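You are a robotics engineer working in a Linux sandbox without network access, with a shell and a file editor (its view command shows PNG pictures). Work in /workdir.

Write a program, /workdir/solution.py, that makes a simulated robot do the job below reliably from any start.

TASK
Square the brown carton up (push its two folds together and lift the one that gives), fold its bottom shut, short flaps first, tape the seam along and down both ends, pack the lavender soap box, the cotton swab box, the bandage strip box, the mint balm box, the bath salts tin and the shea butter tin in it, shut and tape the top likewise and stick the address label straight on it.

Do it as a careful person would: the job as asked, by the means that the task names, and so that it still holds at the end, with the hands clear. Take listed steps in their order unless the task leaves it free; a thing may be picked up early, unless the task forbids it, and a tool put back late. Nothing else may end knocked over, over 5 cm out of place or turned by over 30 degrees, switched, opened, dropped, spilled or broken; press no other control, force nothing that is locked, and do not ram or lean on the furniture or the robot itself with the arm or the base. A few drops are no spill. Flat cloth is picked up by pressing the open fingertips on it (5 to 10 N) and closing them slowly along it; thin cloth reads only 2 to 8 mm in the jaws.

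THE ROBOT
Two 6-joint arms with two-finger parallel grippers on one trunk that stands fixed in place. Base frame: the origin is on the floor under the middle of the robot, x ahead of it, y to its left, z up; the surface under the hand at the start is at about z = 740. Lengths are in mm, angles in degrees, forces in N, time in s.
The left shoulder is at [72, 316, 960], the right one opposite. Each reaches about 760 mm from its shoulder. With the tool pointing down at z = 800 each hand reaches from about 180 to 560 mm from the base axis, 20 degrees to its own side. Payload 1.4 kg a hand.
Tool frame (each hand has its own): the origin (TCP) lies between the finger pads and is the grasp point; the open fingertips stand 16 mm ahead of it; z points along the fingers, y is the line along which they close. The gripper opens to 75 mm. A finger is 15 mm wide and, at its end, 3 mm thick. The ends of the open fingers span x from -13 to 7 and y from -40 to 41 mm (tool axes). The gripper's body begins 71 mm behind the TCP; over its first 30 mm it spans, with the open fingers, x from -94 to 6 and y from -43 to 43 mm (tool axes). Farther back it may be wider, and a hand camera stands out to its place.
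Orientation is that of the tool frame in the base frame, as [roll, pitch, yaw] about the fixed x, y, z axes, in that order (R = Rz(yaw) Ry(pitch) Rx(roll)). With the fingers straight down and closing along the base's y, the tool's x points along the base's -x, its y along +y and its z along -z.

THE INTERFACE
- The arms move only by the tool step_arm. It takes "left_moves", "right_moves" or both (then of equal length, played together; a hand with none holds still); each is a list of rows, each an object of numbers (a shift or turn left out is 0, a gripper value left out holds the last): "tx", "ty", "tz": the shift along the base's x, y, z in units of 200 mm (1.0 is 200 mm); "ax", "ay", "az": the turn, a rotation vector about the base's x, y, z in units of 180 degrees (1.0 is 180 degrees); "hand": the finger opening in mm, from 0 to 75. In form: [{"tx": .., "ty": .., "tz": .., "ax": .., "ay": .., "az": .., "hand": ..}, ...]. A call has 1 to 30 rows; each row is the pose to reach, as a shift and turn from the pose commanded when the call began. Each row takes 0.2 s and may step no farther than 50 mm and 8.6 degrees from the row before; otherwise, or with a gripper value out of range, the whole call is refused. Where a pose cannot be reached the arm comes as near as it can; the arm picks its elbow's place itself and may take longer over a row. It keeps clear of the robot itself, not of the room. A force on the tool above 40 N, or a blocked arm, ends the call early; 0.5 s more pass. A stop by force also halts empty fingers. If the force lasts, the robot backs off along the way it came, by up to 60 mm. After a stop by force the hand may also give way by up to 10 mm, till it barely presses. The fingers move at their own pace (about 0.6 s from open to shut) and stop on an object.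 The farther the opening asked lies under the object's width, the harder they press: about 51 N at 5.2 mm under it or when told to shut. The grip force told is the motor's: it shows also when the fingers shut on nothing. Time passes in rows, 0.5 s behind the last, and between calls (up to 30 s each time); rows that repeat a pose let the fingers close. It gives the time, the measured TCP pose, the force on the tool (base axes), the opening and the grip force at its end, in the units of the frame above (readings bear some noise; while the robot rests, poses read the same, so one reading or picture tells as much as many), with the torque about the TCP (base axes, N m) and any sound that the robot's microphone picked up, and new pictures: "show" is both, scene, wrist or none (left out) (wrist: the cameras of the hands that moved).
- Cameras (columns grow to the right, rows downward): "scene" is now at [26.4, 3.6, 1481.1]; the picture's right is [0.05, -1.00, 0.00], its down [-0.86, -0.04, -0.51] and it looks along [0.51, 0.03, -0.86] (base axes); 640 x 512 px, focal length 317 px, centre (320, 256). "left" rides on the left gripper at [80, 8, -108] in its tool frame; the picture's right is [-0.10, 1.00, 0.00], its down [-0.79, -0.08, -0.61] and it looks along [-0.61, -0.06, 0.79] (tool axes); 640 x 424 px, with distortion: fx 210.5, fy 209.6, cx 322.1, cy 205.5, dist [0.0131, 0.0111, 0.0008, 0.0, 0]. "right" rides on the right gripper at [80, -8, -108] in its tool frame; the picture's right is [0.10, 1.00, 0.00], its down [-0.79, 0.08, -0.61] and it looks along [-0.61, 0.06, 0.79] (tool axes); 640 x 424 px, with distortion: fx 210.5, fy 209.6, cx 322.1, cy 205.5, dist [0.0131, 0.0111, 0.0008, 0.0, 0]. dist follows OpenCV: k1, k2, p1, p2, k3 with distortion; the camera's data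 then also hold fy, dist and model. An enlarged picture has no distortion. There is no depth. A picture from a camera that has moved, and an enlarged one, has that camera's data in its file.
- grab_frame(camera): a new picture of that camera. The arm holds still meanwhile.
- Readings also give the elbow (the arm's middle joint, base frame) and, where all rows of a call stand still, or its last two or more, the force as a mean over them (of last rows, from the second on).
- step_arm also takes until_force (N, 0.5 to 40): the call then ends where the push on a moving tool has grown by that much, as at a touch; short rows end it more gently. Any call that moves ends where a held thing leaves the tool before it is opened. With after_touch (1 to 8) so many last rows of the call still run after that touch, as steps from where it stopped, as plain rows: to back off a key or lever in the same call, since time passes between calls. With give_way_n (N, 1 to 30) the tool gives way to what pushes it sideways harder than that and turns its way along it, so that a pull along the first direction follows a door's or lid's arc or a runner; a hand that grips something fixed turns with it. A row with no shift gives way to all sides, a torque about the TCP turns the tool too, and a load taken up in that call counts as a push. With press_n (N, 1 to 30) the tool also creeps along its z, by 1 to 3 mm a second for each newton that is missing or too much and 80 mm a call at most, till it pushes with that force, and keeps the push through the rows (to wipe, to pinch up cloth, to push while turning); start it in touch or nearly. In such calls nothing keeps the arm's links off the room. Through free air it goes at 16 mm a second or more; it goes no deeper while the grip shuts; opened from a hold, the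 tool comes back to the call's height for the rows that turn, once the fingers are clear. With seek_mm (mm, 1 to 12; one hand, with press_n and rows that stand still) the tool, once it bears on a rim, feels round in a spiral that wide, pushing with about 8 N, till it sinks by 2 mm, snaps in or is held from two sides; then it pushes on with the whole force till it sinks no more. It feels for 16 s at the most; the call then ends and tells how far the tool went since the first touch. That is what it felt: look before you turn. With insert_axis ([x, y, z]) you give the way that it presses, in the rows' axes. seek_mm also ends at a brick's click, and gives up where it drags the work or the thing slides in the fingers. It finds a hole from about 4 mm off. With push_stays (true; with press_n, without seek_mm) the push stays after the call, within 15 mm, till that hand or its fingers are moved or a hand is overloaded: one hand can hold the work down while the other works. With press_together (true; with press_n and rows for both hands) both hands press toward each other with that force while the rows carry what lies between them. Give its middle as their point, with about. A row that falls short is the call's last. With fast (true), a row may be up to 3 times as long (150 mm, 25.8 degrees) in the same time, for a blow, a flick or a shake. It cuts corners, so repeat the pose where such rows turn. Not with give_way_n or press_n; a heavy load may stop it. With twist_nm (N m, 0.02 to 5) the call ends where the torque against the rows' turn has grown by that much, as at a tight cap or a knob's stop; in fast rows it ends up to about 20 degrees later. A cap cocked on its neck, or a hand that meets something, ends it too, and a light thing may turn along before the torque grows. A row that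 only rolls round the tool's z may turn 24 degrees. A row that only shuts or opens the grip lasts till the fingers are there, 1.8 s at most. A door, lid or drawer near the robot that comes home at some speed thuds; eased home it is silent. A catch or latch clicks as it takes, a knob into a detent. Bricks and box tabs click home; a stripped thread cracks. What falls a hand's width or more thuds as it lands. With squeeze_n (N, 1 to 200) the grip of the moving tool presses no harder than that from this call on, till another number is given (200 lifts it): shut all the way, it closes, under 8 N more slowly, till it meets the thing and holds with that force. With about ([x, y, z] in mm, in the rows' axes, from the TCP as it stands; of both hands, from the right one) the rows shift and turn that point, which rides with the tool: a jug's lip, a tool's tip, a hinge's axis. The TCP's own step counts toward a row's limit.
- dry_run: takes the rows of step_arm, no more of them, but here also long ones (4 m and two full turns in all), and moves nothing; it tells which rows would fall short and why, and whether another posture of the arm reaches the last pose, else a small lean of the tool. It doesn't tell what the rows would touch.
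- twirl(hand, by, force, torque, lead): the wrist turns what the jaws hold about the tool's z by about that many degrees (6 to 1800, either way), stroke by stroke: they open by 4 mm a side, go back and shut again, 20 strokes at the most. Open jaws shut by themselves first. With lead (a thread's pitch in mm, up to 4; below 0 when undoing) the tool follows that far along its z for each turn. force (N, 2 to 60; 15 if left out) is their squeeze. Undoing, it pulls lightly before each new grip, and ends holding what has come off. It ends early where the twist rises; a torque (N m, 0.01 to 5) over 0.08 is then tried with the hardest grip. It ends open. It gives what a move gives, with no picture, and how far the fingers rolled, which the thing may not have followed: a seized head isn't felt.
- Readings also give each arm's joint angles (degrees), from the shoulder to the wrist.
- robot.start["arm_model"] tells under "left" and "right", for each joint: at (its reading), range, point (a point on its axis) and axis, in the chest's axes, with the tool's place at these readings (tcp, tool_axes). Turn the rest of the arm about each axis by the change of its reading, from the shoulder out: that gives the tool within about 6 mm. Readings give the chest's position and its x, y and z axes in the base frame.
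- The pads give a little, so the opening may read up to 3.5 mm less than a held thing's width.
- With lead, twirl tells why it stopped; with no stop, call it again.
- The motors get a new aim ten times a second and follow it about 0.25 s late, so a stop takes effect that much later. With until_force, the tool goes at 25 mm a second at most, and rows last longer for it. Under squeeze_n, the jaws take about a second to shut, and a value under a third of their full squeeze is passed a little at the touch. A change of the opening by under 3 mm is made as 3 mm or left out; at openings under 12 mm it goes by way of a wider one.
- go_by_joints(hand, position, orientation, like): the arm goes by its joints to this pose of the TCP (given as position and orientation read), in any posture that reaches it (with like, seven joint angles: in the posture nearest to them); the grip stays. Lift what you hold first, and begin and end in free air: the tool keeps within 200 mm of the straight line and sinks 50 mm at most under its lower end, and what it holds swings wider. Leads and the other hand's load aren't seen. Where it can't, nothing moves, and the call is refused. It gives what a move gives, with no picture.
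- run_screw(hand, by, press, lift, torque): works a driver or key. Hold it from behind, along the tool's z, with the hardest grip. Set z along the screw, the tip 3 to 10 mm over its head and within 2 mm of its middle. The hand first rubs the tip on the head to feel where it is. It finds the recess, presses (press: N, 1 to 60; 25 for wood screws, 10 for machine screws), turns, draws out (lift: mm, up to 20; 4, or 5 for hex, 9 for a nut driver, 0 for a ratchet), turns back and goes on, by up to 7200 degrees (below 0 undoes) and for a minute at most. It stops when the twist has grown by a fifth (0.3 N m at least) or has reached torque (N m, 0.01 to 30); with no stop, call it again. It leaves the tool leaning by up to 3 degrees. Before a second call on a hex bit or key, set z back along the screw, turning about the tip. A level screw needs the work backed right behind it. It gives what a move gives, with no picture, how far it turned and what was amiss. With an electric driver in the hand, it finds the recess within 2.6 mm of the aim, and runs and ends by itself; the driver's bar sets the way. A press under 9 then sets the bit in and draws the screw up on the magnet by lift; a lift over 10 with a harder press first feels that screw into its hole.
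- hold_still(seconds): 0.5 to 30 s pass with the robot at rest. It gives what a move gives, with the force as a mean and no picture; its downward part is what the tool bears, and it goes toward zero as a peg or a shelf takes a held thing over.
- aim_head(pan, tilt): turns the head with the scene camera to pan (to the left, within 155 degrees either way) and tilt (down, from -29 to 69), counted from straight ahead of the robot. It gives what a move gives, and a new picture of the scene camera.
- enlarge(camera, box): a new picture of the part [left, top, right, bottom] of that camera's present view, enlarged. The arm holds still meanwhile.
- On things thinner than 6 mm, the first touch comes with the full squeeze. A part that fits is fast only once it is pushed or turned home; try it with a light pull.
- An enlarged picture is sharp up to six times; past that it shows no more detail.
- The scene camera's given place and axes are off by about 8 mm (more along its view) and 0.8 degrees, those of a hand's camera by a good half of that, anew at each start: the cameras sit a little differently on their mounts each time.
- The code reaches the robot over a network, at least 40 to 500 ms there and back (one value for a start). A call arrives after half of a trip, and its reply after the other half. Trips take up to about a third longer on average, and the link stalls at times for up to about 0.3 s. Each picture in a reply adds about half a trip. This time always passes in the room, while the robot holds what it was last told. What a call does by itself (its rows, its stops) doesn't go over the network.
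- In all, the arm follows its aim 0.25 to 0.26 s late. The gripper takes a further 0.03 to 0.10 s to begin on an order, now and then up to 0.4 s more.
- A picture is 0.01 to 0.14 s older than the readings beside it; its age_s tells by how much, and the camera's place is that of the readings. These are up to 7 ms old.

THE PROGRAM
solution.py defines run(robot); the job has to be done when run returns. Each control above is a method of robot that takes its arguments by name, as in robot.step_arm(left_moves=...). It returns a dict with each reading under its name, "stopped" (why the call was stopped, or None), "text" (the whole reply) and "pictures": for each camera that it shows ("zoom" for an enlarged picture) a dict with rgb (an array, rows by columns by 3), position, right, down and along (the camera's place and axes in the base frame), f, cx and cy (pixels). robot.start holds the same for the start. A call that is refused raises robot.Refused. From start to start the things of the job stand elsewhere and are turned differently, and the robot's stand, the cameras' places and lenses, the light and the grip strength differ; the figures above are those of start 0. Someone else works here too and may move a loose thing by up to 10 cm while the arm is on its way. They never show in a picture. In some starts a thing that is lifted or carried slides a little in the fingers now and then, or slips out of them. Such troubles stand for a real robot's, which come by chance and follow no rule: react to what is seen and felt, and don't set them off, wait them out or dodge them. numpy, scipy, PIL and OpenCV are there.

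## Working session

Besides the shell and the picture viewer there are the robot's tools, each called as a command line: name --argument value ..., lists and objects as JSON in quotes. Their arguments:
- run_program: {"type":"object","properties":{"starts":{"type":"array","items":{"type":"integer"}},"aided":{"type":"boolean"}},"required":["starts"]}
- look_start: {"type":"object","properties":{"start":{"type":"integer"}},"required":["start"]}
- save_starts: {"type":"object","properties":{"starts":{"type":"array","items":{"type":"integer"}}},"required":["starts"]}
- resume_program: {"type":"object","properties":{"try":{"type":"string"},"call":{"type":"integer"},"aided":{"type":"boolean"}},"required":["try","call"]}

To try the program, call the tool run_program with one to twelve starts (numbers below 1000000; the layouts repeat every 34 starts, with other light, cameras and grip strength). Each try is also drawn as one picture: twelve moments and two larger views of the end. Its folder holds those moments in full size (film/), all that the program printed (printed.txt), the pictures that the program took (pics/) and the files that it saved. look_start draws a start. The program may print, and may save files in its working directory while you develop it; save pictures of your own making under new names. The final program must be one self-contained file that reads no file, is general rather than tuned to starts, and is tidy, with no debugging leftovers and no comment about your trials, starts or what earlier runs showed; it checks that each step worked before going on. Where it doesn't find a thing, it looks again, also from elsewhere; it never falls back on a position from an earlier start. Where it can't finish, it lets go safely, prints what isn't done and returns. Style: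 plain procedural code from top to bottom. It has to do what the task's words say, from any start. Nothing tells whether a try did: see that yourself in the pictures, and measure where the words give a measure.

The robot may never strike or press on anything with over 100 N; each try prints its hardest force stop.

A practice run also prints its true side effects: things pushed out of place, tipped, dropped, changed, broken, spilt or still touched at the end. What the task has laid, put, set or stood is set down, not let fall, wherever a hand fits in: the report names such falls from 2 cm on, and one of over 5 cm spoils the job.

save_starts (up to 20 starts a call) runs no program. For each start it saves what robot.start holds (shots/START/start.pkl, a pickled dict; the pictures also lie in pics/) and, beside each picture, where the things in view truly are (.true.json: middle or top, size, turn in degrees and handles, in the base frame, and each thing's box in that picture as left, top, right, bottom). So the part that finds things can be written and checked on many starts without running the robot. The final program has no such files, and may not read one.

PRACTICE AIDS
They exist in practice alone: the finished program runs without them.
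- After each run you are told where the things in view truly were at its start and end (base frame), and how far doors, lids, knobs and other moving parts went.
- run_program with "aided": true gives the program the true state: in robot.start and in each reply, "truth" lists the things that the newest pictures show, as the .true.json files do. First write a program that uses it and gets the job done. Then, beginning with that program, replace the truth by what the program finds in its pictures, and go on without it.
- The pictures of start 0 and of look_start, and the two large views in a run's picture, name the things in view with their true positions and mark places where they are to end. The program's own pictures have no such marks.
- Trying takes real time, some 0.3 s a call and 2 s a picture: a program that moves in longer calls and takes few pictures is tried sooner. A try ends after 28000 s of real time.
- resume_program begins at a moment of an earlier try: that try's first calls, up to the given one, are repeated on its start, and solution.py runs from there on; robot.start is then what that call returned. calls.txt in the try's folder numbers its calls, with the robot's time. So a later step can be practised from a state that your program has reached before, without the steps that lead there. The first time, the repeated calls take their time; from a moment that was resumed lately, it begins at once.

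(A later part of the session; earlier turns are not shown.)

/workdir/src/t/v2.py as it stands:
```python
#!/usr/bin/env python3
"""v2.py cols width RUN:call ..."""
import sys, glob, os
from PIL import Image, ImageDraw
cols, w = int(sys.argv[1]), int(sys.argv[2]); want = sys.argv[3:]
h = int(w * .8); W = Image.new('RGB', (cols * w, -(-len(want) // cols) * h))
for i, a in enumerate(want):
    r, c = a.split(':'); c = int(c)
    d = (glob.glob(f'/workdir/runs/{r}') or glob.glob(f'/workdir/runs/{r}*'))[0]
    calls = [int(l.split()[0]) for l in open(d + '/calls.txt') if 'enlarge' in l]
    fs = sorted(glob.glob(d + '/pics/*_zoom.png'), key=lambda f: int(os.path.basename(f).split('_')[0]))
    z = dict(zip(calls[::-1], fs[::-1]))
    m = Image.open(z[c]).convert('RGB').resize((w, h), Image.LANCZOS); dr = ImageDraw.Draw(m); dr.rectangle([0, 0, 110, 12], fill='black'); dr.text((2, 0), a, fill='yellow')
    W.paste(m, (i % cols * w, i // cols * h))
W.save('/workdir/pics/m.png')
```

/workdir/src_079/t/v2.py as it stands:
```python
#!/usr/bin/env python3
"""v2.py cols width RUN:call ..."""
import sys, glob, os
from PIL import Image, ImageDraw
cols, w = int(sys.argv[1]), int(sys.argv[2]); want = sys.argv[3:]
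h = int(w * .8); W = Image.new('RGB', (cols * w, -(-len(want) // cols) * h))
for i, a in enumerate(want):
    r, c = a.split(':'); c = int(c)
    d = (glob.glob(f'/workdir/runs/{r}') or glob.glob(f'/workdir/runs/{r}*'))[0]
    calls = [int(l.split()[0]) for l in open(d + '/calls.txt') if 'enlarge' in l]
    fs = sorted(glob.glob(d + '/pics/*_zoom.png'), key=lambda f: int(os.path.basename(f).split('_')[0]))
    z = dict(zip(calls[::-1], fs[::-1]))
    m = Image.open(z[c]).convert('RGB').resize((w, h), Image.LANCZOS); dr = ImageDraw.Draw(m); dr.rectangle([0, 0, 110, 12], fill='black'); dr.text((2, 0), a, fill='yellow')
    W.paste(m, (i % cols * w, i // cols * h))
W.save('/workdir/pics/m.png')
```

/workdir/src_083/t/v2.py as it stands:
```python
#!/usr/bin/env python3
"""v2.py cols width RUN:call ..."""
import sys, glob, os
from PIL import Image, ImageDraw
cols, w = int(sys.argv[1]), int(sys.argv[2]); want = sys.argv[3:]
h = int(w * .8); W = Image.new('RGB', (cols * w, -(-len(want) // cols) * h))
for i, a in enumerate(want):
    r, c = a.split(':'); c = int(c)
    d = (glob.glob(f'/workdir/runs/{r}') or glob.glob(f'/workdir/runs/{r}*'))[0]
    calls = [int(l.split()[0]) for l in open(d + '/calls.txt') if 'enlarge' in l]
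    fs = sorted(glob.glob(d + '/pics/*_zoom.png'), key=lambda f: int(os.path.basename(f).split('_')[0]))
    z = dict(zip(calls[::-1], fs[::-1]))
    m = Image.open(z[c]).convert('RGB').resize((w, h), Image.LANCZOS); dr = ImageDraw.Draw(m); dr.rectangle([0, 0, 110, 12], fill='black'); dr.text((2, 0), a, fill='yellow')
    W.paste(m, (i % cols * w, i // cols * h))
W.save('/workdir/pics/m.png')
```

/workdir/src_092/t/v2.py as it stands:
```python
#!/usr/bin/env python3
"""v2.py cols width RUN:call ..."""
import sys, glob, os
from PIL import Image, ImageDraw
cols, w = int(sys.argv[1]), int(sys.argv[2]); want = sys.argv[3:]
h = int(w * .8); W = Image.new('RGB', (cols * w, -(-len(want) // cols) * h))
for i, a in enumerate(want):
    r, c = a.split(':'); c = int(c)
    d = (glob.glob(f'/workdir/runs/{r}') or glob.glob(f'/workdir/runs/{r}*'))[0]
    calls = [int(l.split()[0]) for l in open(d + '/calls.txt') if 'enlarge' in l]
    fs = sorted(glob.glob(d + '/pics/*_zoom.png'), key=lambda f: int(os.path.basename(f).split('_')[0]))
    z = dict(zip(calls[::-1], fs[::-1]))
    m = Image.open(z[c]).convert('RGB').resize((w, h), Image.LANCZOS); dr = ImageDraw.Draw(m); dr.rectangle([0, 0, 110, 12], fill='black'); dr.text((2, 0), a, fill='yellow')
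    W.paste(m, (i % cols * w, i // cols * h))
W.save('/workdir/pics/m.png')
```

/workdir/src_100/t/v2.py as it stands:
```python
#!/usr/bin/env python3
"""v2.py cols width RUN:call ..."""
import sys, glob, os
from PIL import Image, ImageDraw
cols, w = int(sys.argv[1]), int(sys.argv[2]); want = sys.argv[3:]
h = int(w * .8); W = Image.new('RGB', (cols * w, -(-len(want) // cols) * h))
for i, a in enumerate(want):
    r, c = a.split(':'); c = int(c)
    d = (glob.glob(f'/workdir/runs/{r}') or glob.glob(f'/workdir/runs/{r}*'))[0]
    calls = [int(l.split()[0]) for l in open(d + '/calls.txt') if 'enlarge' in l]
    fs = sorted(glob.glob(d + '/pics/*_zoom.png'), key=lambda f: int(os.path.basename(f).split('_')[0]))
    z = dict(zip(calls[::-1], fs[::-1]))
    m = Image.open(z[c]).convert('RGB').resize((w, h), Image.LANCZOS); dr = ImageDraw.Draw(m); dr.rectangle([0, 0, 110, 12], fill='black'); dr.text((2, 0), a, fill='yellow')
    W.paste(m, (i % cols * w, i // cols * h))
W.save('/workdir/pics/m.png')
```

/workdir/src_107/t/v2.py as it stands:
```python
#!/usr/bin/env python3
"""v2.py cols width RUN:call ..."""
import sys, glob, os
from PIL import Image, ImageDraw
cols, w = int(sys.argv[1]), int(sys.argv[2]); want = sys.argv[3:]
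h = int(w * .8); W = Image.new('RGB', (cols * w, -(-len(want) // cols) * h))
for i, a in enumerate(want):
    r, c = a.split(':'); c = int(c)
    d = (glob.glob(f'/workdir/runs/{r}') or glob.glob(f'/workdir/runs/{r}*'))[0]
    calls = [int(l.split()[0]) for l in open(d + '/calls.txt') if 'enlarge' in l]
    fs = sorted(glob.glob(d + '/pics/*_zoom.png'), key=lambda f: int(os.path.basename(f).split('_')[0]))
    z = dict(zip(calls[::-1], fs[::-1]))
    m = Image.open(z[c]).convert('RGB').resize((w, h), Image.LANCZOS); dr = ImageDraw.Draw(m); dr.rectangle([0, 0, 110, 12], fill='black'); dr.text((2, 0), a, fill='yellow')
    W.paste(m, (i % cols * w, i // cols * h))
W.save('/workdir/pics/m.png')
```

View /workdir/pics/in120.png

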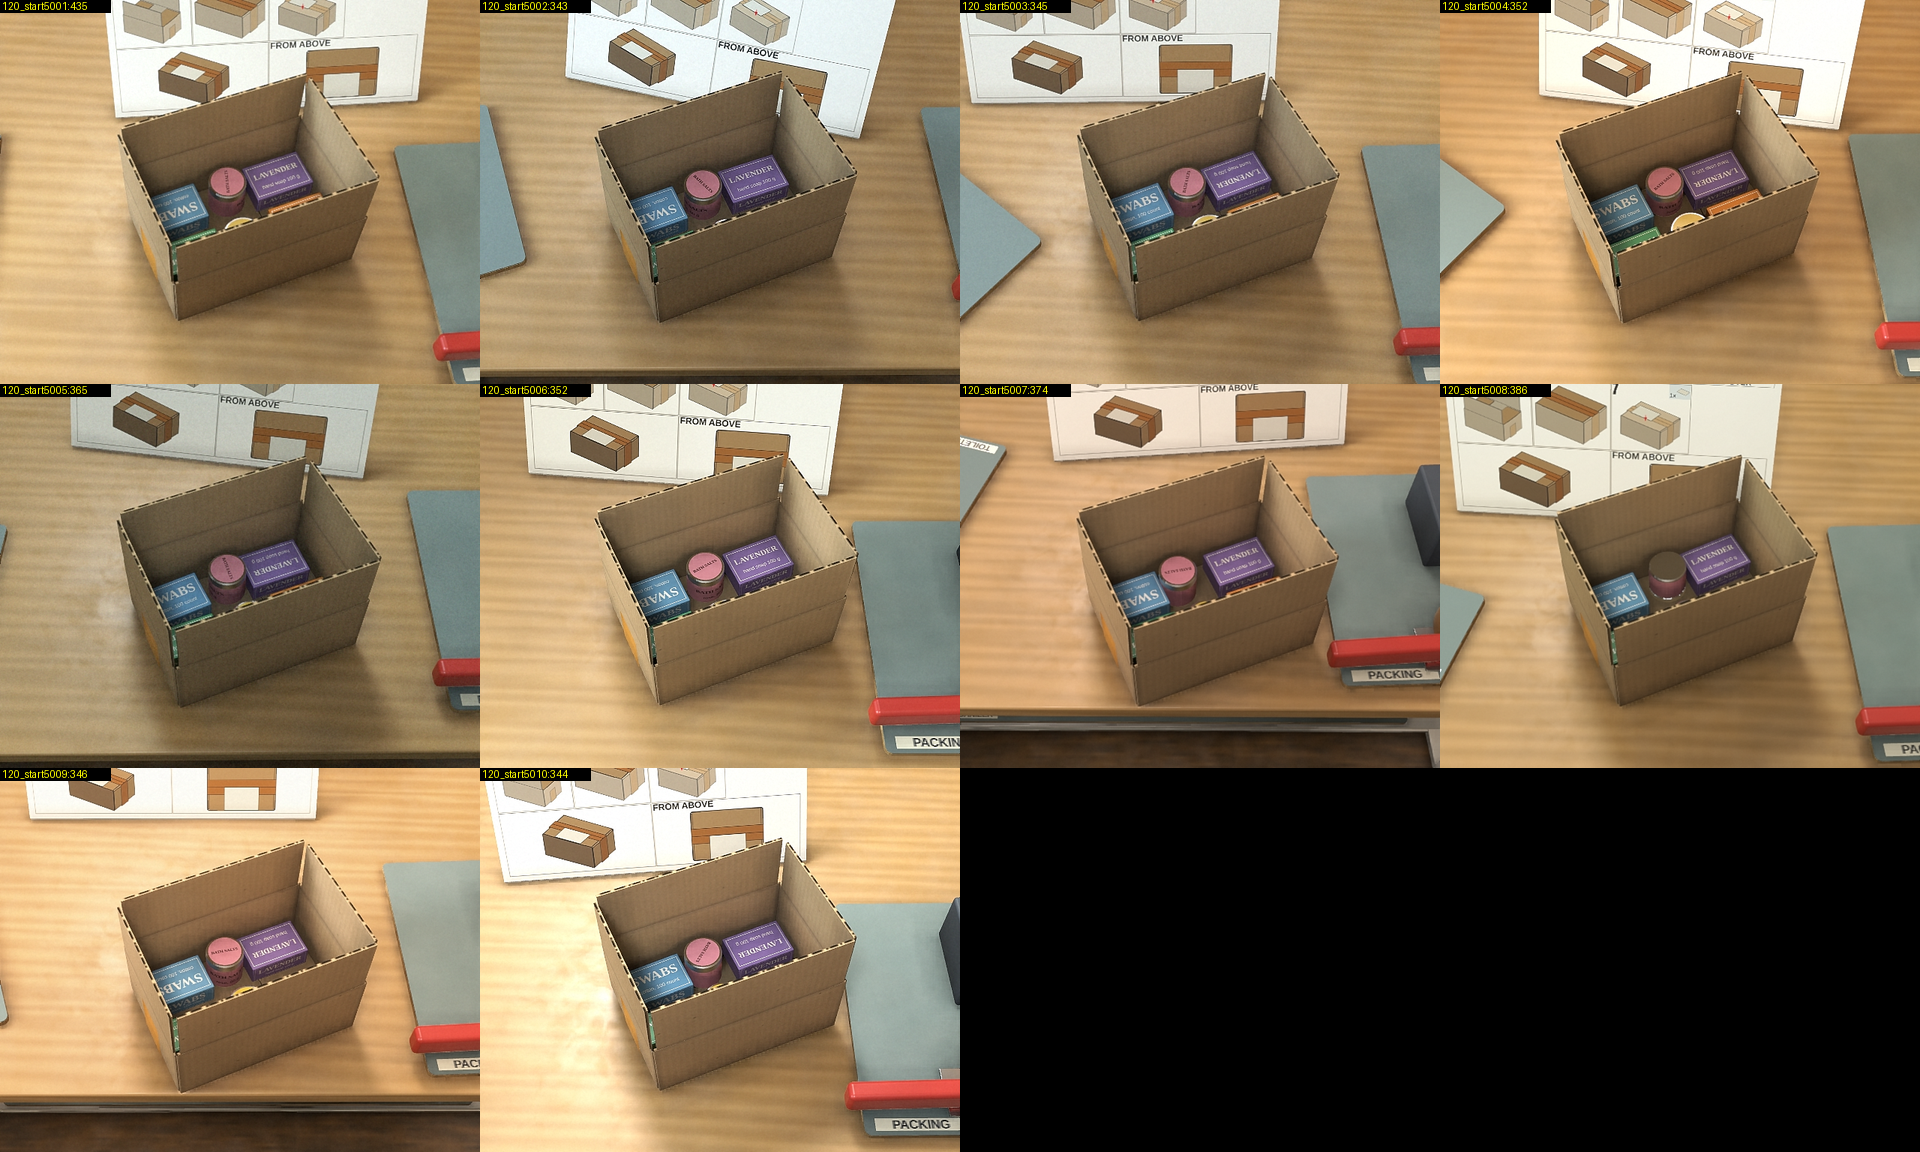

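View /workdir/pics/end120.png

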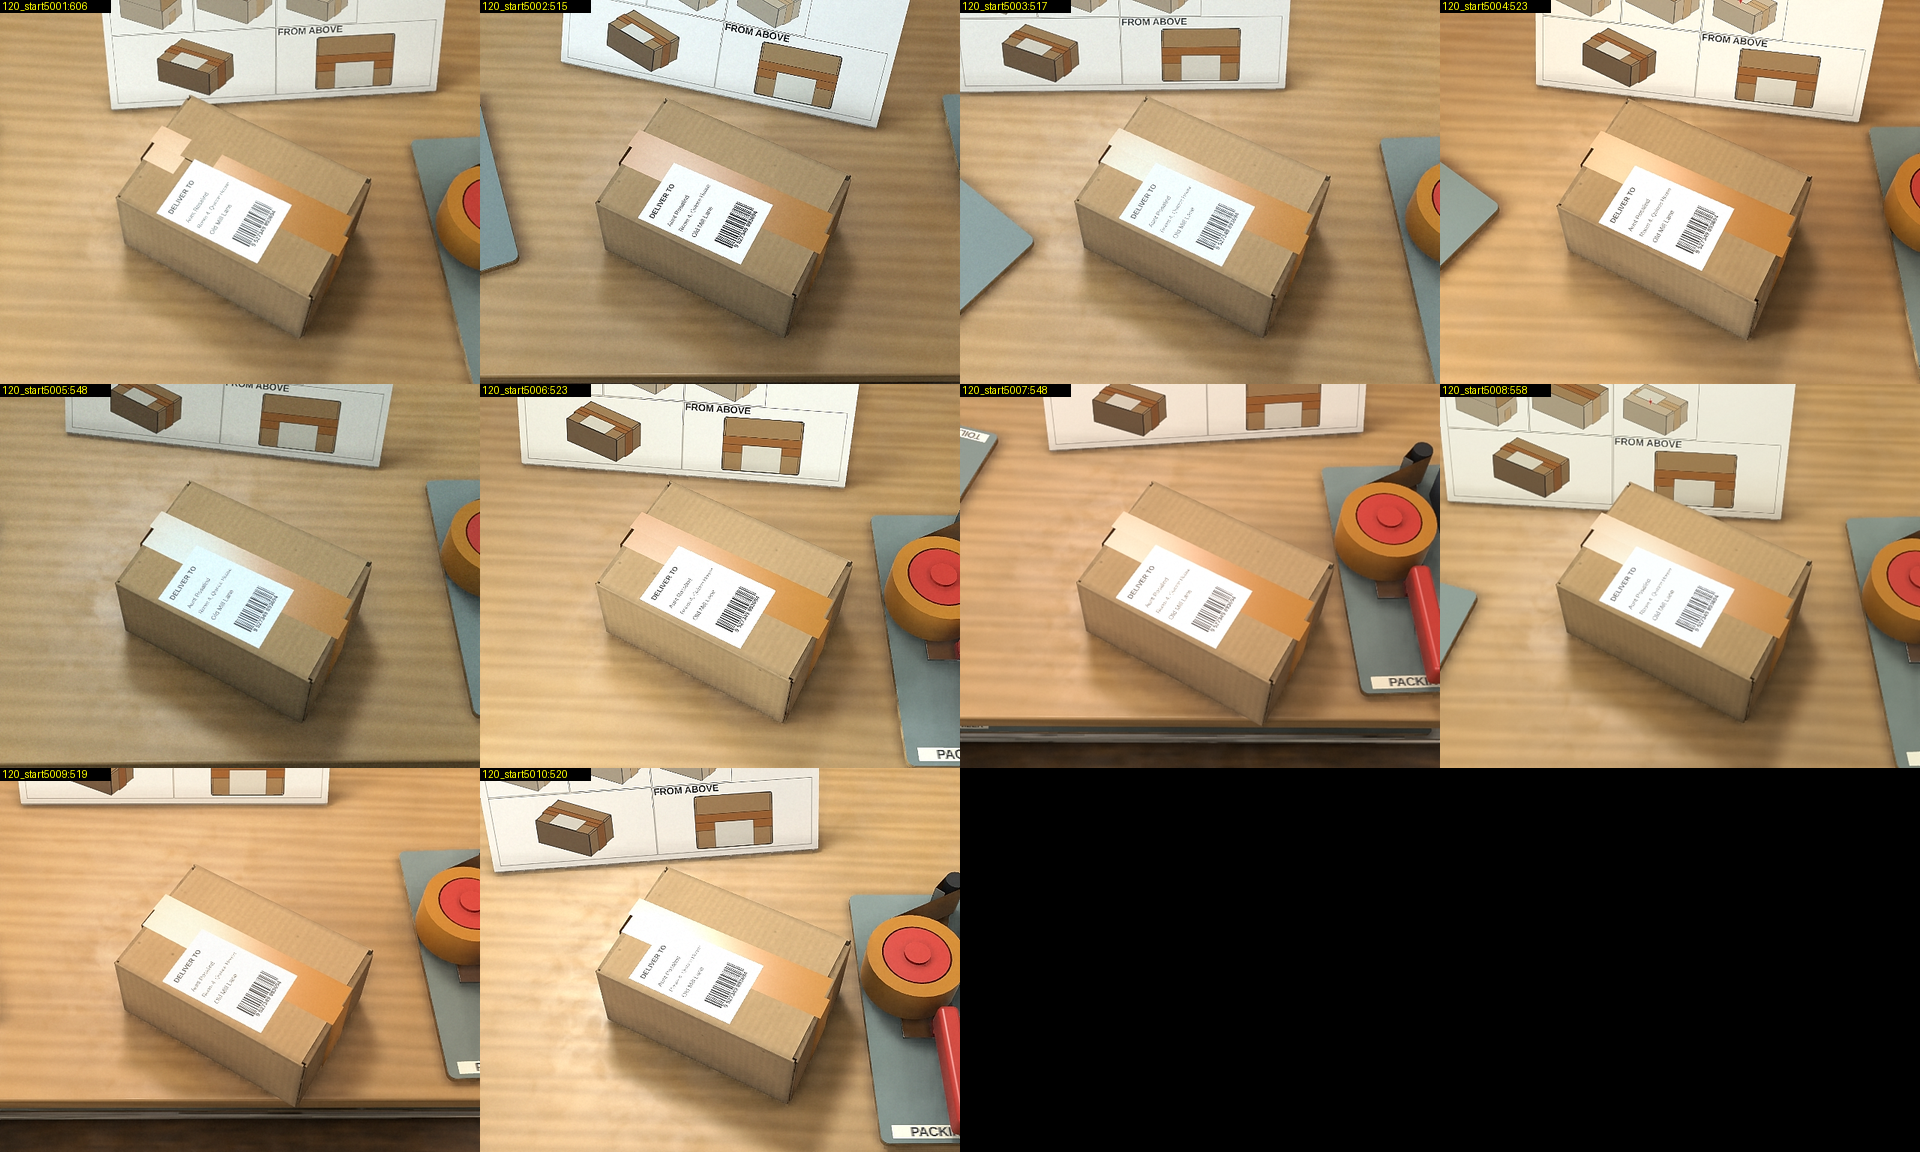

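```bash
cd /workdir; for s in 5001 5002 5003 5004 5005 5006 5007 5008 5009 5010; do echo $s $(awk '/enlarge/ && $1>178 && $1<262 {print $1}' runs/120_start$s/calls.txt | tr '\n' ' '); done; sed -n 480,541p runs/120_start5001/calls.txt | cut -c1-140; cat src/h_tape.py
```

```text
5001 225 226 232 240 249 257 258 259 260 261
5002 225 226 232 240 249 257 258 259 260 261
5003 226 227 233 241 250 258 259 260 261
5004 225 226 232 240 249 257 258 259 260 261
5005 225 226 232 240 249 257 258 259 260 261
5006 225 226 232 240 249 257 258 259 260 261
5007 227 228 234 242 251 252 253 254 255 256 257 259
5008 225 226 232 240 249 257 258 259 260 261
5009 226 227 233 241 250 251 252 253 254 255 256 258
5010 225 226 232 240 249 250 251 252 253 254 255 257
480 1109.1 s enlarge
481 1111.0 s step_arm
482 1112.1 s step_arm
483 1112.2 s grab_frame
484 1114.0 s step_arm
485 1114.1 s grab_frame
486 1117.1 s step_arm
487 1121.3 s step_arm
488 1124.3 s step_arm
489 1125.5 s step_arm
490 1126.4 s step_arm
491 1132.6 s step_arm
492 1132.7 s grab_frame
493 1134.7 s step_arm
494 1135.9 s step_arm
495 1137.7 s step_arm
496 1139.0 s step_arm
497 1141.2 s step_arm
498 1142.8 s step_arm
499 1143.7 s step_arm
500 1144.7 s step_arm
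501 1146.6 s step_arm
502 1148.0 s step_arm
503 1149.8 s step_arm
504 1152.0 s step_arm
505 1153.5 s step_arm
506 1155.7 s step_arm
507 1157.0 s step_arm
508 1159.4 s step_arm
509 1160.4 s step_arm
510 1165.6 s step_arm
511 1168.1 s step_arm
512 1169.5 s step_arm
513 1170.7 s step_arm
514 1171.6 s step_arm
515 1172.6 s step_arm
516 1173.6 s step_arm
517 1175.0 s step_arm
518 1176.1 s step_arm
519 1177.5 s step_arm
520 1178.9 s step_arm
521 1180.8 s step_arm
522 1182.4 s step_arm
523 1184.5 s step_arm
524 1188.3 s step_arm
525 1190.7 s step_arm
526 1194.9 s step_arm
527 1199.9 s step_arm
528 1202.7 s step_arm
529 1203.7 s step_arm
530 1204.6 s step_arm
531 1205.6 s step_arm
532 1206.5 s step_arm
533 1207.5 s step_arm
534 1208.5 s step_arm
535 1209.9 s step_arm
536 1211.2 s step_arm
537 1212.6 s step_arm
538 1216.4 s step_arm
539 1216.4 s enlarge
540 1219.1 s enlarge
541 1219.2 s enlarge
# ---------------------------------------------------------------- taping

# In the gun's axes: x from the handle to the head, z upward as it lies.
ROLLER, GUN_MIDDLE, GUN_WEIGHT = vec(235, -34, 0), vec(108, 16, 0), 4.2
HUB = np.array([edge for radius in (36, 52) for edge in circle(radius, 28, 77, -27)[3:9]])[..., [0, 2, 1]]


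def gun_hold(origin, G, flipped, weight=GUN_WEIGHT, force=np.zeros(3)):
    """The command for the right hand on the gun's handle, under the gun's weight and a force on its roller.
    Flipped: with the hand's camera toward the gun's head, which is how it can tape."""
    target = origin + G @ vec(52 if flipped else 25, 0, -4), G @ tool_axes(-Z, X if flipped else -X)
    return braced('right', target, [(origin + G @ GUN_MIDDLE, -weight * Z), (origin + G @ ROLLER, force)])


def over_gun(gun, flipped, height, weight=0):
    return gun_hold(gun[0] + height * Z, rot(Z, gun[1]), flipped, weight)


def holds_gun():
    return 'flipped' in state and 16 < gap('right') < 28


def hub_place(robot):
    """Where the right hand's camera sees the tape roll, in the plane of the finger pads."""
    view = hand_view(robot, 'right', (np.zeros(3), rot(X, 90)))
    fit = max((fit_edges(view, HUB + side * Z, vec(0, -12), 0, vec(24, 32), 0) for side in (-4, 0, 4)), key=lambda fit: fit[2])
    say('  hub', fit[0][:2], fit[2])  # dbg
    return fit[0]


def check_gun(robot):
    if not holds_gun() or state['flipped'] and norm(hub_place(robot) - state['hub']) > 14:
        raise Mishap('the tape gun has slid in the fingers')


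def take_gun(robot, flipped):
    gun = state['gun']
    move(robot, right=[over_gun(gun, flipped, 130), over_gun(gun, flipped, 55)], grips={'right': 56}, rest=1)
    if not handle_shows(look(robot, gun[0], 120), gun):
        doubt(gun, 'the tape gun')
    move(robot, right=over_gun(gun, flipped, 0), mm=12, rest=1)
    grip(robot, 'right', 0, squeeze_n=200)
    state['flipped'] = flipped
    if not holds_gun():
        raise Mishap('the fingers have missed the handle')
    state.setdefault('gun home', gun)
    if flipped:
        state['hub'] = hub_place(robot)
    move(robot, right=[over_gun(gun, flipped, height, GUN_WEIGHT) for height in (3, 45)], mm=12, rest=1)
    check_gun(robot)


def lay_gun(robot):
    """Brings the gun over its place and lowers it in steps till the board bears it, for it may hang low in the fingers."""
    gun, flipped = state['gun'], state['flipped']
    if pose('right')[0][2] > gun[0][2] + 60:
        move(robot, right=over_gun(gun, flipped, 190 if flipped else 110, GUN_WEIGHT), mm=22, deg=5.5)
    for height in range(46, 3, -7):
        move(robot, right=over_gun(gun, flipped, height, GUN_WEIGHT), mm=16, rest=1)
        say('   lay', height, pose('right')[0][2] - gun[0][2] + 4 - height)  # dbg
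        if pose('right')[0][2] > gun[0][2] + height + 4:
            break
    else:
        move(robot, right=over_gun(gun, flipped, 0), mm=8, rest=2)
    del state['flipped']
    grip(robot, 'right', 56)
    move(robot, right=over_gun(gun, flipped, 80), mm=20)
    park(robot, 'right')


def turning_place():
    """Where the gun can lie crosswise on its board, so that the hand can take it the other way round."""
    label, yaw = state['label']
    return level(label + rot(Z, yaw) @ vec(-142, 143, 0), GUN_LEVEL), yaw - 90


def shift_gun(robot, place, mm, deg):
    """Looks for the gun and lays it on a place, unless it lies that near to it."""
    for _ in range(3):
        state['gun'] = find_gun(robot, *state['gun'])
        if close_to(state['gun'], place, mm, deg):
            return
        take_gun(robot, False)
        move(robot, right=over_gun(state['gun'], False, 110, GUN_WEIGHT), mm=15)
        state['gun'] = place
        lay_gun(robot)
    raise Trouble('the tape gun does not stay where it is laid')


def hold_flaps(robot, top):
    """The left hand's open fingertips press both long flaps shut, near their left end."""
    place, R = spot(top, -74), slant(30, top[1])
    move(robot, left=[tip_pose(place + h * Z, R) for h in (130, 60)], grips={'left': 58})
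    move(robot, left=[pushing('left', place + h * Z, R, -f * Z) for h, f in ((35, 0), (20, 6), (5, 12))], mm=7)
    felt = bear_down(robot, 'left', place, R, 16)
    hands('holding', ['left']); see('holding')  # dbg
    if felt[2] > place[2] + 12:
        raise Mishap('the flaps do not close')


def tape_seam(robot):
    """Rolls the tape up the right end, along the seam and down the left end, and tips the gun onto its blade.
    The roller feels for each face; the left hand holds the carton all the while."""
    top = lid_of(2)
    u, v = frame(top[1])
    axes, trim = np.column_stack([u, v, Z]), np.zeros(3)

    def roller():
        p, R = pose('right')
        return (p + R @ tool_axes(-Z, X).T @ (ROLLER - vec(52, 0, -4)) - top[0]) @ axes

    def command(along, above, lean, force_u=0, force_z=0):
        G = rot(v, -lean) @ np.column_stack([-Z, u, -v])
        return gun_hold(top[0] + axes @ (vec(along, 0, above) + trim) - G @ ROLLER, G, True, force=force_u * u + force_z * Z)

    def roll(*way, free=(0, 1, 0), mm=8):
        move(robot, right=[command(*w) for w in way], mm=mm, deg=3, rest=1)
        trim[:] = np.clip(trim + 0.7 * vec(*free) * (vec(way[-1][0], 0, way[-1][1]) - roller()), -15, 15)
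        say('   roller', way[-1], roller(), trim)  # dbg
        return roller()

    def up_right_end():
        state['heard'] = ''
        roll((150, -56, 0), mm=15, free=(1, 1, 1))
        roll((140, -56, 0), free=(1, 1, 1))
        wall = roll((122, -56, 0, 4))[0]
        wall = roll((wall, -56, 0, 7))[0]
        if abs(wall - 120) > 16:
            raise Mishap('the roller has missed the end of the carton')
        roll((wall, -15, 0, 7, -2))
        if 'rip' not in state['heard']:
            raise Mishap('the tape has not caught')
        for above in range(-6, 35, 5):
            along, _, face = roll((wall - 3, above, 0, 2.5, -2))
            if along < wall - 9:
                break
        along, _, face = roll((along, face - 3, 0, 2, 8))
        face = roll((along - 6, face, 0, 2, 9))[2]
        if abs(face - 9) > 16:
            raise Mishap('the roller has missed the top of the carton')
        return wall, face

    def along_seam(wall, face):
        roll((wall - 70, face, 0, 2, 9), free=(1, 1, 0))
        roll((wall - 114, face, 5, 2, 9), free=(1, 1, 0))
        move(robot, left=[up(pose('left'), h) for h in (0, 25)], mm=12)
        move(robot, left=[tip_pose(spot(top, -90, 60, 35), slant(45, -65)), tip_pose(aside + 12 * Z, R)], grips={'left': 0}, mm=20)
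        move(robot, left=tip_pose(aside - 2 * Z, R), mm=6)
        aside[:] = bear_down(robot, 'left', aside, R, 20)
        hands('aside'); see('aside', top[0], 180)  # dbg
        face = roll((-30, face, 20, 2, 9), (-60, face, 40, 2, 9), free=(1, 1, 0))[2]
        return wall / 2 - 186, roll((-85, face, 54, 2, 9), free=(1, 1, 0))[2]

    def down_left_end(end, face):
        roll((end + 26, face, 54, 2, 8), free=(1, 1, 0))
        for along in end + vec(20, 15, 10, 5, 0):
            if roll((along, face, 54, 1, 6))[2] < face - 8:
                break
        roll((end, face - 14, 54, 0, 2), (end - 2, face - 24, 54, 0, 1), free=(0, 1, 1))
        move(robot, left=pushing('left', aside, R, -20 * Z - 4 * u), mm=6)
        end = roll((end, face - 24, 54, -4, 1), free=(0, 1, 1))[0]
        roll((end, face - 24, 54, -7, 1))
        roll((end, face - 40, 54, -7, 2), (end, face - 70, 52, -7, 2))
        state['heard'] = ''
        for lean in (44, 37, 30, 23):
            roll((end, face - 70, lean, -5, 0))
            if 'snap' in state['heard']:
                break
    aside, R = spot(top, -40, 63), slant(55, -82)
    move(robot, right=over_gun(state['gun'], True, 190, GUN_WEIGHT), mm=15, rest=2)
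    hold_flaps(robot, top)
    move(robot, right=[command(180, 90, 0), command(180, 20, 0)], mm=20, deg=5, rest=1)
    try:
        check_gun(robot)
        down_left_end(*along_seam(*up_right_end()))
    finally:
        along, _, above = roller()
        clear, lean = np.clip(along + 50 * np.sign(along) * (above < 0), -180, 180), 35 * (along < -40)
        move(robot, right=command(clear, above + 10, lean), mm=8)
        move(robot, right=[command(clear, 50, lean), command(max(clear, -60), 70, 5)], mm=20, deg=5)
        move(robot, left=[up(pose('left'), h) for h in (0, 25)], mm=10)
        move(robot, left=[(pose('left')[0] + 90 * Z + 80 * Y, pose('left')[1]), PARK['left']])


def tape_once(robot):
    bring_to(robot, taping_place())
    shift_gun(robot, turning_place(), 30, 20)
    take_gun(robot, True)
    tape_seam(robot)
    lay_gun(robot)
```

```bash
cd /workdir; python3 src/t/v2.py 4 480 120_start5001:226 120_start5002:226 120_start5003:227 120_start5004:226 120_start5005:226 120_start5006:226 120_start5007:228 120_start5008:226 120_start5009:227 120_start5010:226 120_start5001:540 120_start5001:560
```

```text
(no output)
```

View /workdir/pics/m.png

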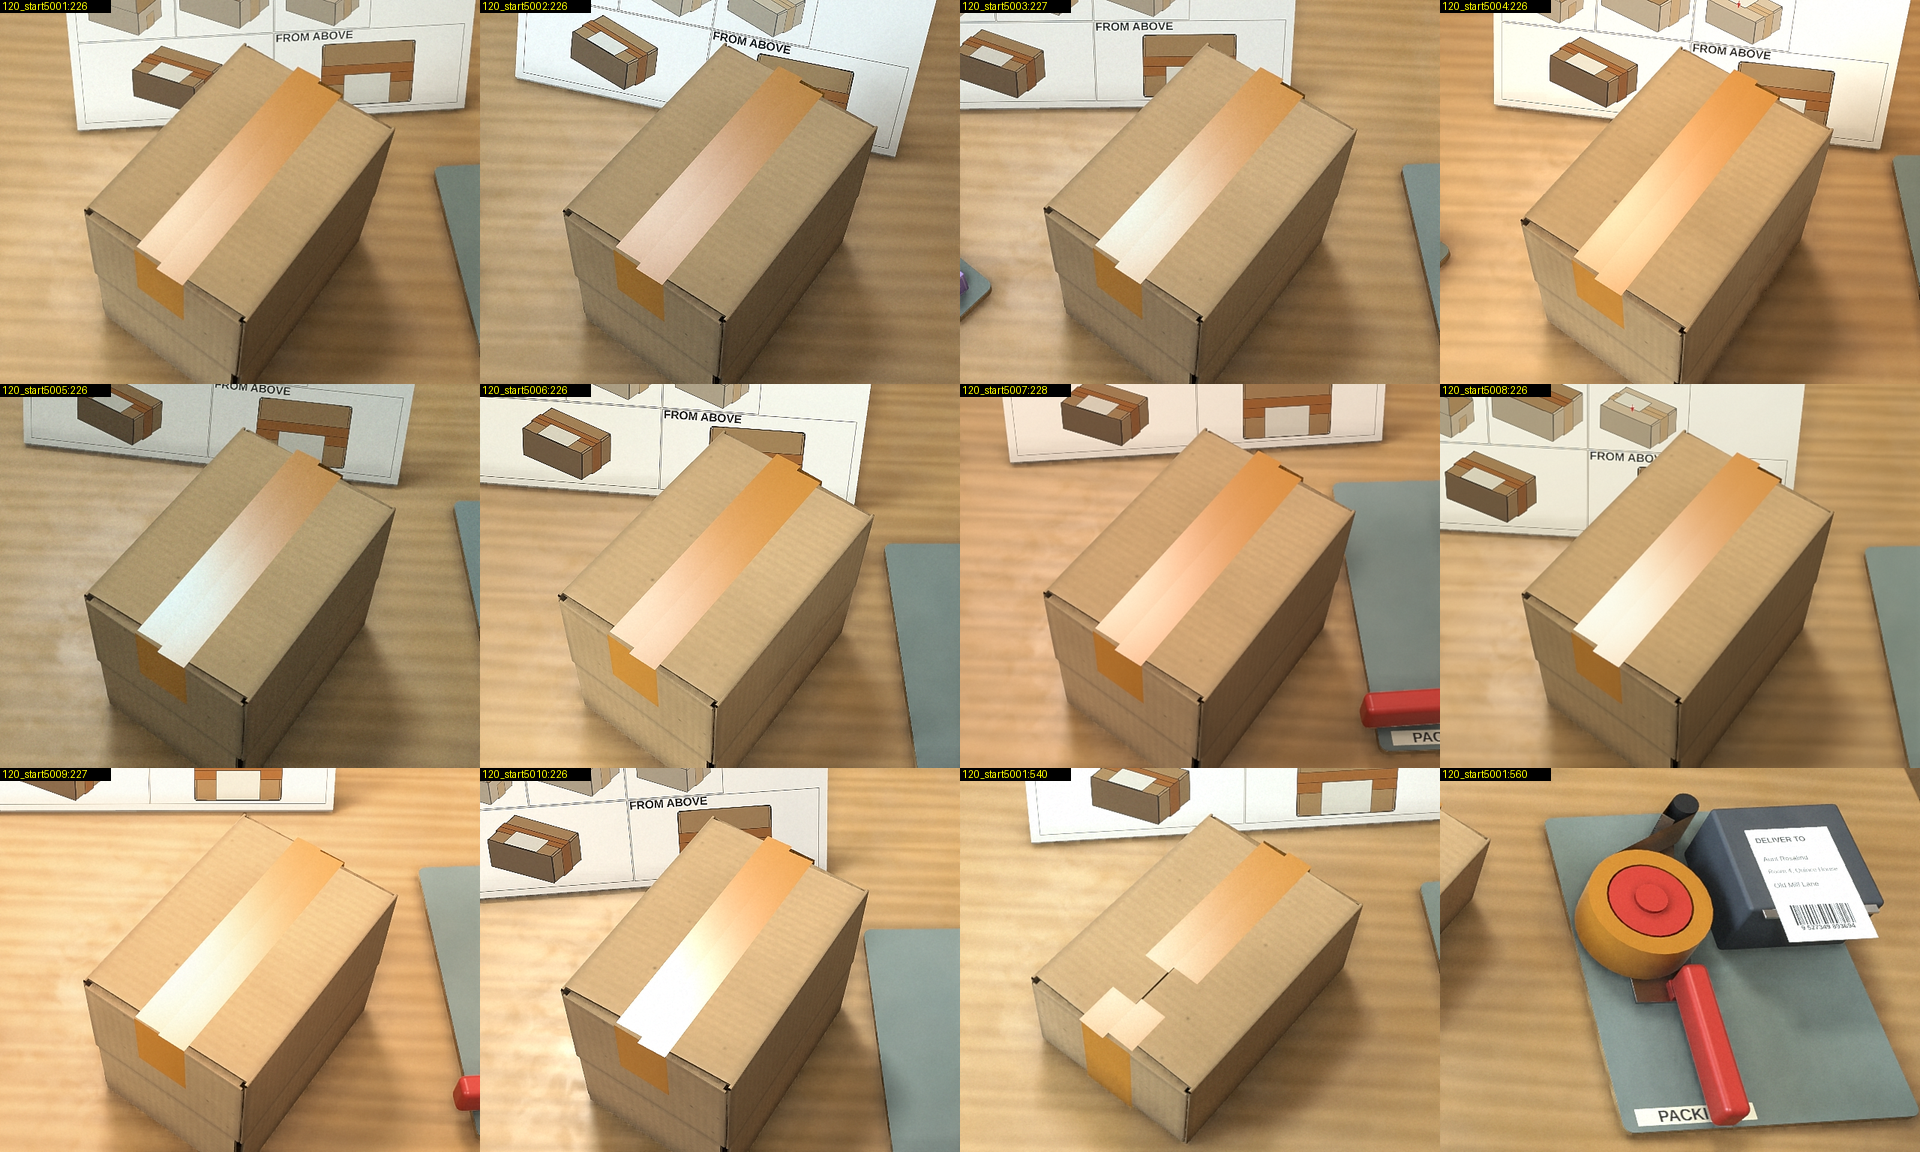

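```bash
cd /workdir; ls -ld --time-style=full-iso runs/119* runs/120* | cut -c30-; cat src/y_dbg.py; grep -n "def colour_share" -A14 src/*.py; grep -n "def sample\|def colours\|def patch\|def look(" -A12 src/*.py; grep -n "def find_carton" -A32 src/e_things.py
```

```text
 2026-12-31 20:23:12.920671299 +0000 runs/119_start2041
 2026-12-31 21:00:14.220764990 +0000 runs/120_start5001
 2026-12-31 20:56:24.776755312 +0000 runs/120_start5002
 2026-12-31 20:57:52.596759016 +0000 runs/120_start5003
 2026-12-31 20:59:34.864763330 +0000 runs/120_start5004
 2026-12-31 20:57:20.368757657 +0000 runs/120_start5005
 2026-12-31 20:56:24.912755318 +0000 runs/120_start5006
 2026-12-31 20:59:00.580761884 +0000 runs/120_start5007
 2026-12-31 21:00:12.872764933 +0000 runs/120_start5008
 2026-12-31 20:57:53.592759058 +0000 runs/120_start5009
 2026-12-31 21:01:32.716768301 +0000 runs/120_start5010
# ---------------------------------------------------------------- debug harness (not in the final build)
import base64, pickle, time
np.set_printoptions(suppress=True, linewidth=200)
DBG = {'calls': 0, 'truth': {}, 'log': {}, 'first': 0, 'last': 999}


class Counting:
    def __init__(self, robot):
        self.robot, self.start, self.Refused = robot, robot.start, robot.Refused

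    def __getattr__(self, name):
        def call(**k):
            DBG['calls'] += 1
            reply = getattr(self.robot, name)(**k)
            t = reply.get('truth')
            if t and reply.get('pictures'):
                DBG['truth'] = {x['name'].replace('brown carton ', ''): x for x in (t['things'] if isinstance(t, dict) else t)}
                DBG['log'][DBG['calls']] = DBG['truth']
            return reply
        return call


def fmt(a):
    if isinstance(a, (np.ndarray, list, tuple)):
        try:
            return '[' + ' '.join(f'{x:.1f}'.rstrip('0').rstrip('.') for x in np.ravel(np.array(a, float))) + ']'
        except Exception:
            return str(a)
    if isinstance(a, dict):
        return f"{fmt(a['centre'])} y{a['yaw']} t{a['tilt']}"
    return f'{a:.2f}' if isinstance(a, (float, np.floating)) else str(a)


DBG['out'] = open('log.txt', 'w')


def say(*a):
    print(f"#{DBG['calls']}", *[fmt(x) for x in a], file=DBG['out'], flush=True)


def called(now, stopped):
    if stopped or now.get('heard'):
        say('  !!', str(stopped)[:150] if stopped else '', now.get('heard') or '')


def looked(reply):
    pass


def true_middle(shape):
    c = DBG['truth'].get('brown carton')
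    if not c:
        return None
    p, yaw = vec(*c['centre']), c['yaw']
    v = frame(yaw)[1]
    if shape == 'flat':
        return p + 77 * frame(yaw)[0], yaw
    if shape == 'tube':
        return p, yaw
    if shape == 'one end shut':
        return p - 37 * v, yaw
    return p + (75 if p[2] > 840 else -75) * v, yaw


def noted(name, p, yaw, *scores):
    t = true_middle(name) if name in LYING or isinstance(name, tuple) else (vec(*DBG['truth'][name]['centre']), DBG['truth'][name]['yaw']) if name in DBG['truth'] else None
    if p is None:
        say('  saw no', name, '' if t is None else t[0])
    else:
        say('  saw', str(name), p[:2], f'{yaw:.1f}', 'score', *scores, *([] if t is None else ['err', (p - t[0])[:2], f'{wrapped(yaw - t[1], 180):.1f}']))


def creases():
    c = DBG['truth'].get('brown carton')
    s = '' if c is None else f"c{fmt(c['centre'])} y{c['yaw']} t{c['tilt']} "
    return s + ' '.join(''.join(w[0] for w in k.split()) + f"={v['now']:.0f}" for k, v in DBG['truth'].items()
                        if 'now' in v and ('wall' not in k or k == 'left wall'))


def hands(tag='', which=('left', 'right')):
    s = ''
    for h in which:
        (p, R), (pa, Ra) = pose(h), aim(h)
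        s += f" | {h[0]} p{fmt(p.round(0))} e{fmt((p - pa).round(0))} a{fmt(rotvec(R @ Ra.T).round(0))} F{fmt(np.round(state['now'][h + '_wrist_force']))} g{gap(h):.0f}"
    say(tag, s)


def see(tag, point=None, half=220):
    if DBG.get('quiet'):
        return
    look(DBG['robot'], state['carton'][0] + 120 * Z if point is None else point, half)
    say(tag, creases())


def harness(robot):
    DBG['robot'] = Counting(robot)
    return DBG['robot']


def skipped(i, name):
    robot = DBG['robot']
    if i == 0 and 'resume' in DBG:
        saved = pickle.loads(base64.b64decode(DBG['resume']))
        DBG['first'], DBG['calls'] = saved.pop('_stage'), saved.pop('_call')
        state.update(saved)
    pickle.dump(DBG['log'], open('truth.pkl', 'wb'))
    if i < DBG['first'] or i > DBG['last'] + 1:
        return True
    if i > DBG['first']:
        wait(robot, 0.5)
        saved = {k: v for k, v in state.items() if k != 'now'}
        saved['wide'] = {k: v for k, v in state['wide'].items() if k != 'rgb'}
        pickle.dump({**saved, '_stage': i, '_call': DBG['calls']}, open(f'ck{i}.pkl', 'wb'))
    say(f"== stage {i} {name} t={state['now']['t']:.0f}")
    return i > DBG['last']


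def finished():
    look_wide(DBG['robot'])
    say('END', creases()); say('END', DBG['truth'].get('address label'), DBG['truth'].get('red tape gun'))
    DBG['out'].close()
    if DBG.get("blind"):
        DBG['robot'].aim_head(pan=120, tilt=-25)
    pickle.dump(DBG['log'], open('truth.pkl', 'wb'))


def inside():
    t = true_middle((98, OPEN))
    if t:
        say('  in:', *[f"{n[:4]}{fmt(((x['centre'] - level(t[0], FLOOR)) @ rot(Z, t[1])).round(0))}{wrapped(x['yaw'] - t[1], 180):.0f}/{x['tilt']}"
                       for n, x in DBG['truth'].items() if n in ITEMS and norm((x['centre'] - t[0])[:2]) < 130])


def dropping(robot, phase, way=None):
    """practice: DBG['drop'] = {item prefix: t}; t<0 drop after first lift; 0..1 on the way to the carton; >1 inside"""
    t = DBG.get('drop', {}).get(state['item'][:4])
    if t is None or phase != (0 if t < 0 else 1 if t <= 1 else 2):
        return
    del DBG['drop'][state['item'][:4]]
    if t > 1:
        move(robot, left=way[:int(t) + 1], mm=20, deg=5)
    elif t >= 0:
        move(robot, left=between(aim('left'), way[0], t), mm=25, deg=6)
    grip(robot, 'left', 75); wait(robot, 1); grip(robot, 'left', 0, squeeze_n=12)
    raise Mishap('practice drop')


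src/e_things.py:34:def colour_share(view, points, hues, saturation):
src/e_things.py-35-    """For each point, how well it has the given colour, from 0 to 1."""
src/e_things.py-36-    h, s, _ = hsv(colours(view, points))
src/e_things.py-37-    return ((h - hues[0]) % 360 < hues[1] - hues[0]) * np.clip(s / saturation, 0, 1) ** 3
src/e_things.py-38-
src/e_things.py-39-
src/e_things.py-40-def colour_spots(view, centre, half, hues, saturation):
src/e_things.py-41-    """The three places about a centre where a colour stands out most."""
src/e_things.py-42-    grid = patch(centre, 0, 2 * half, 2 * half)
src/e_things.py-43-    share = colour_share(view, grid, hues, saturation)
src/e_things.py-44-    spots = cv2.GaussianBlur(share, (0, 0), 7) - cv2.GaussianBlur(share, (0, 0), 25)
src/e_things.py-45-    peaks = (spots == cv2.dilate(spots, np.ones((21, 21)))) & (spots > 0.03)
src/e_things.py-46-    return grid[peaks][np.argsort(-spots[peaks])[:3]]
src/e_things.py-47-
src/e_things.py-48-
src/c_vision.py:30:def look(robot, point, half):
src/c_vision.py-31-    """An enlarged picture that reaches half mm to either side of a point."""
src/c_vision.py-32-    wide = corrected(state['wide'], state['camera_error'])
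src/c_vision.py-33-    size = min(half * px_per_mm(wide, point), 319) * vec(1, 0.8)
src/c_vision.py-34-    middle = np.clip(project(wide, point), size, vec(640, 512) - size)
src/c_vision.py-35-    reply = robot.enlarge(camera='scene', box=[int(a) for a in (*(middle - size), *(middle + size))])
src/c_vision.py-36-    looked(reply)  # dbg
src/c_vision.py-37-    return corrected(reply['pictures']['zoom'], state['camera_error'])
src/c_vision.py-38-
src/c_vision.py-39-
src/c_vision.py-40-def hand_view(robot, hand, target=None):
src/c_vision.py-41-    """A picture of a hand's camera, its place and axes being those that it has with the TCP at a target, or where it is."""
src/c_vision.py-42-    view = corrected(robot.grab_frame(camera=hand)['pictures'][hand], np.zeros(6))
--
src/c_vision.py:47:def colours(view, points):
src/c_vision.py-48-    """The colours that a picture shows at an array (rows, columns, 3) of points, as they would be in the usual light.
src/c_vision.py-49-    What is overexposed stays so."""
src/c_vision.py-50-    rgb = cv2.remap(view['rgb'], project(view, points).astype('f4'), None, cv2.INTER_LINEAR)
src/c_vision.py-51-    return np.where(rgb > 250, rgb, np.minimum(rgb * state['gains'], 255))
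src/c_vision.py-52-
src/c_vision.py-53-
src/c_vision.py-54-def hsv(rgb):
src/c_vision.py-55-    """Hue in degrees, saturation and brightness from 0 to 1."""
src/c_vision.py-56-    return cv2.cvtColor(rgb.astype('f4') / 255, cv2.COLOR_RGB2HSV).transpose(2, 0, 1)
src/c_vision.py-57-
src/c_vision.py-58-
src/c_vision.py:59:def patch(centre, yaw, length, width, step=2.0):
src/c_vision.py-60-    """A level grid of points about a centre."""
src/c_vision.py-61-    u, v = frame(yaw)
src/c_vision.py-62-    a, b = (np.arange(-size / 2, size / 2 + 0.01, step) for size in (length, width))
src/c_vision.py-63-    return centre + a[:, None, None] * u + b[None, :, None] * v
src/c_vision.py-64-
src/c_vision.py-65-
src/c_vision.py-66-def ring(*corners):
src/c_vision.py-67-    return list(zip(corners, corners[1:] + corners[:1]))
src/c_vision.py-68-
src/c_vision.py-69-
src/c_vision.py-70-def rectangle(length, width, z, along=0.0, across=0.0):
src/c_vision.py-71-    return ring(*[(along + a * length / 2, across + b * width / 2, z) for a, b in ((-1, -1), (1, -1), (1, 1), (-1, 1))])
154:def find_carton(robot, *shapes, mm=50, deg=16):
155-    """Looks where the carton has got to and which of some shapes it has, and keeps both in mind."""
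156-    def merit(fit):
157-        return fit[1] / CLEAR[fit[2] if fit[2] in LYING else fit[2][1]]
158-
159-    def finder(view, more):
160-        fits = [(*carton_in(view, shape, state['carton'], mm + more / 2, deg + more / 5, shear), shape)
161-                for shape in shapes for shear in SHEARS.get(shape, (0,) if shape in LYING else (0, 8))]
162-        best = max(fits, key=merit)
163-        noted(best[2], *best[0], merit(best), *[merit(f) for f in fits if f[2] != best[2]])  # dbg
164-        return (best[0], best[2]) if merit(best) > (0.66 if best[2] == (UPRIGHT, SHUT) else 0.8) else None
165-    shapes = shapes or (state['shape'],)
166-    height = max(LYING[shape][2] if shape in LYING else shape[0] + FLAP for shape in shapes)
167-    state['carton'], state['shape'] = search(robot, 'the carton', finder, spot(state['carton'], height=height / 2), 220 + mm)
168-    return state['carton']
169-
170-
171-def tape_shows(robot):
172-    """Whether both edges of the tape show all along the seam and down the left end. Glare may make one stretch faint."""
173-    box, top = state['carton'], TABLE + state['shape'][0] + 2
174-    view = look(robot, level(box[0], top - 40), 200)
175-    stretches = [((along - 20, top), (along + 20, top)) for along in range(-88, 89, 44)] + [((-112, top - 14), (-112, top - 44))]
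176-    scores = [fit_edges(view, [[(along, across, z) for along, z in ends] for across in (-24, 24)], *box, 5, 0)[2] for ends in stretches]
177-    say('  tape', 100 * np.array(scores))  # dbg
178-    return min(scores) > 0.15 and sorted(scores)[1] > 0.35
179-
180-
181-def doubt(box, what):
182-    """A thing is not to be seen where it was. Unless it was found there again after the last such doubt, it has been moved."""
183-    if not close_to(box, state['doubted'], 4, 5):
184-        state['doubted'] = box
185-        raise Mishap(f'{what} has been moved')
186-
```

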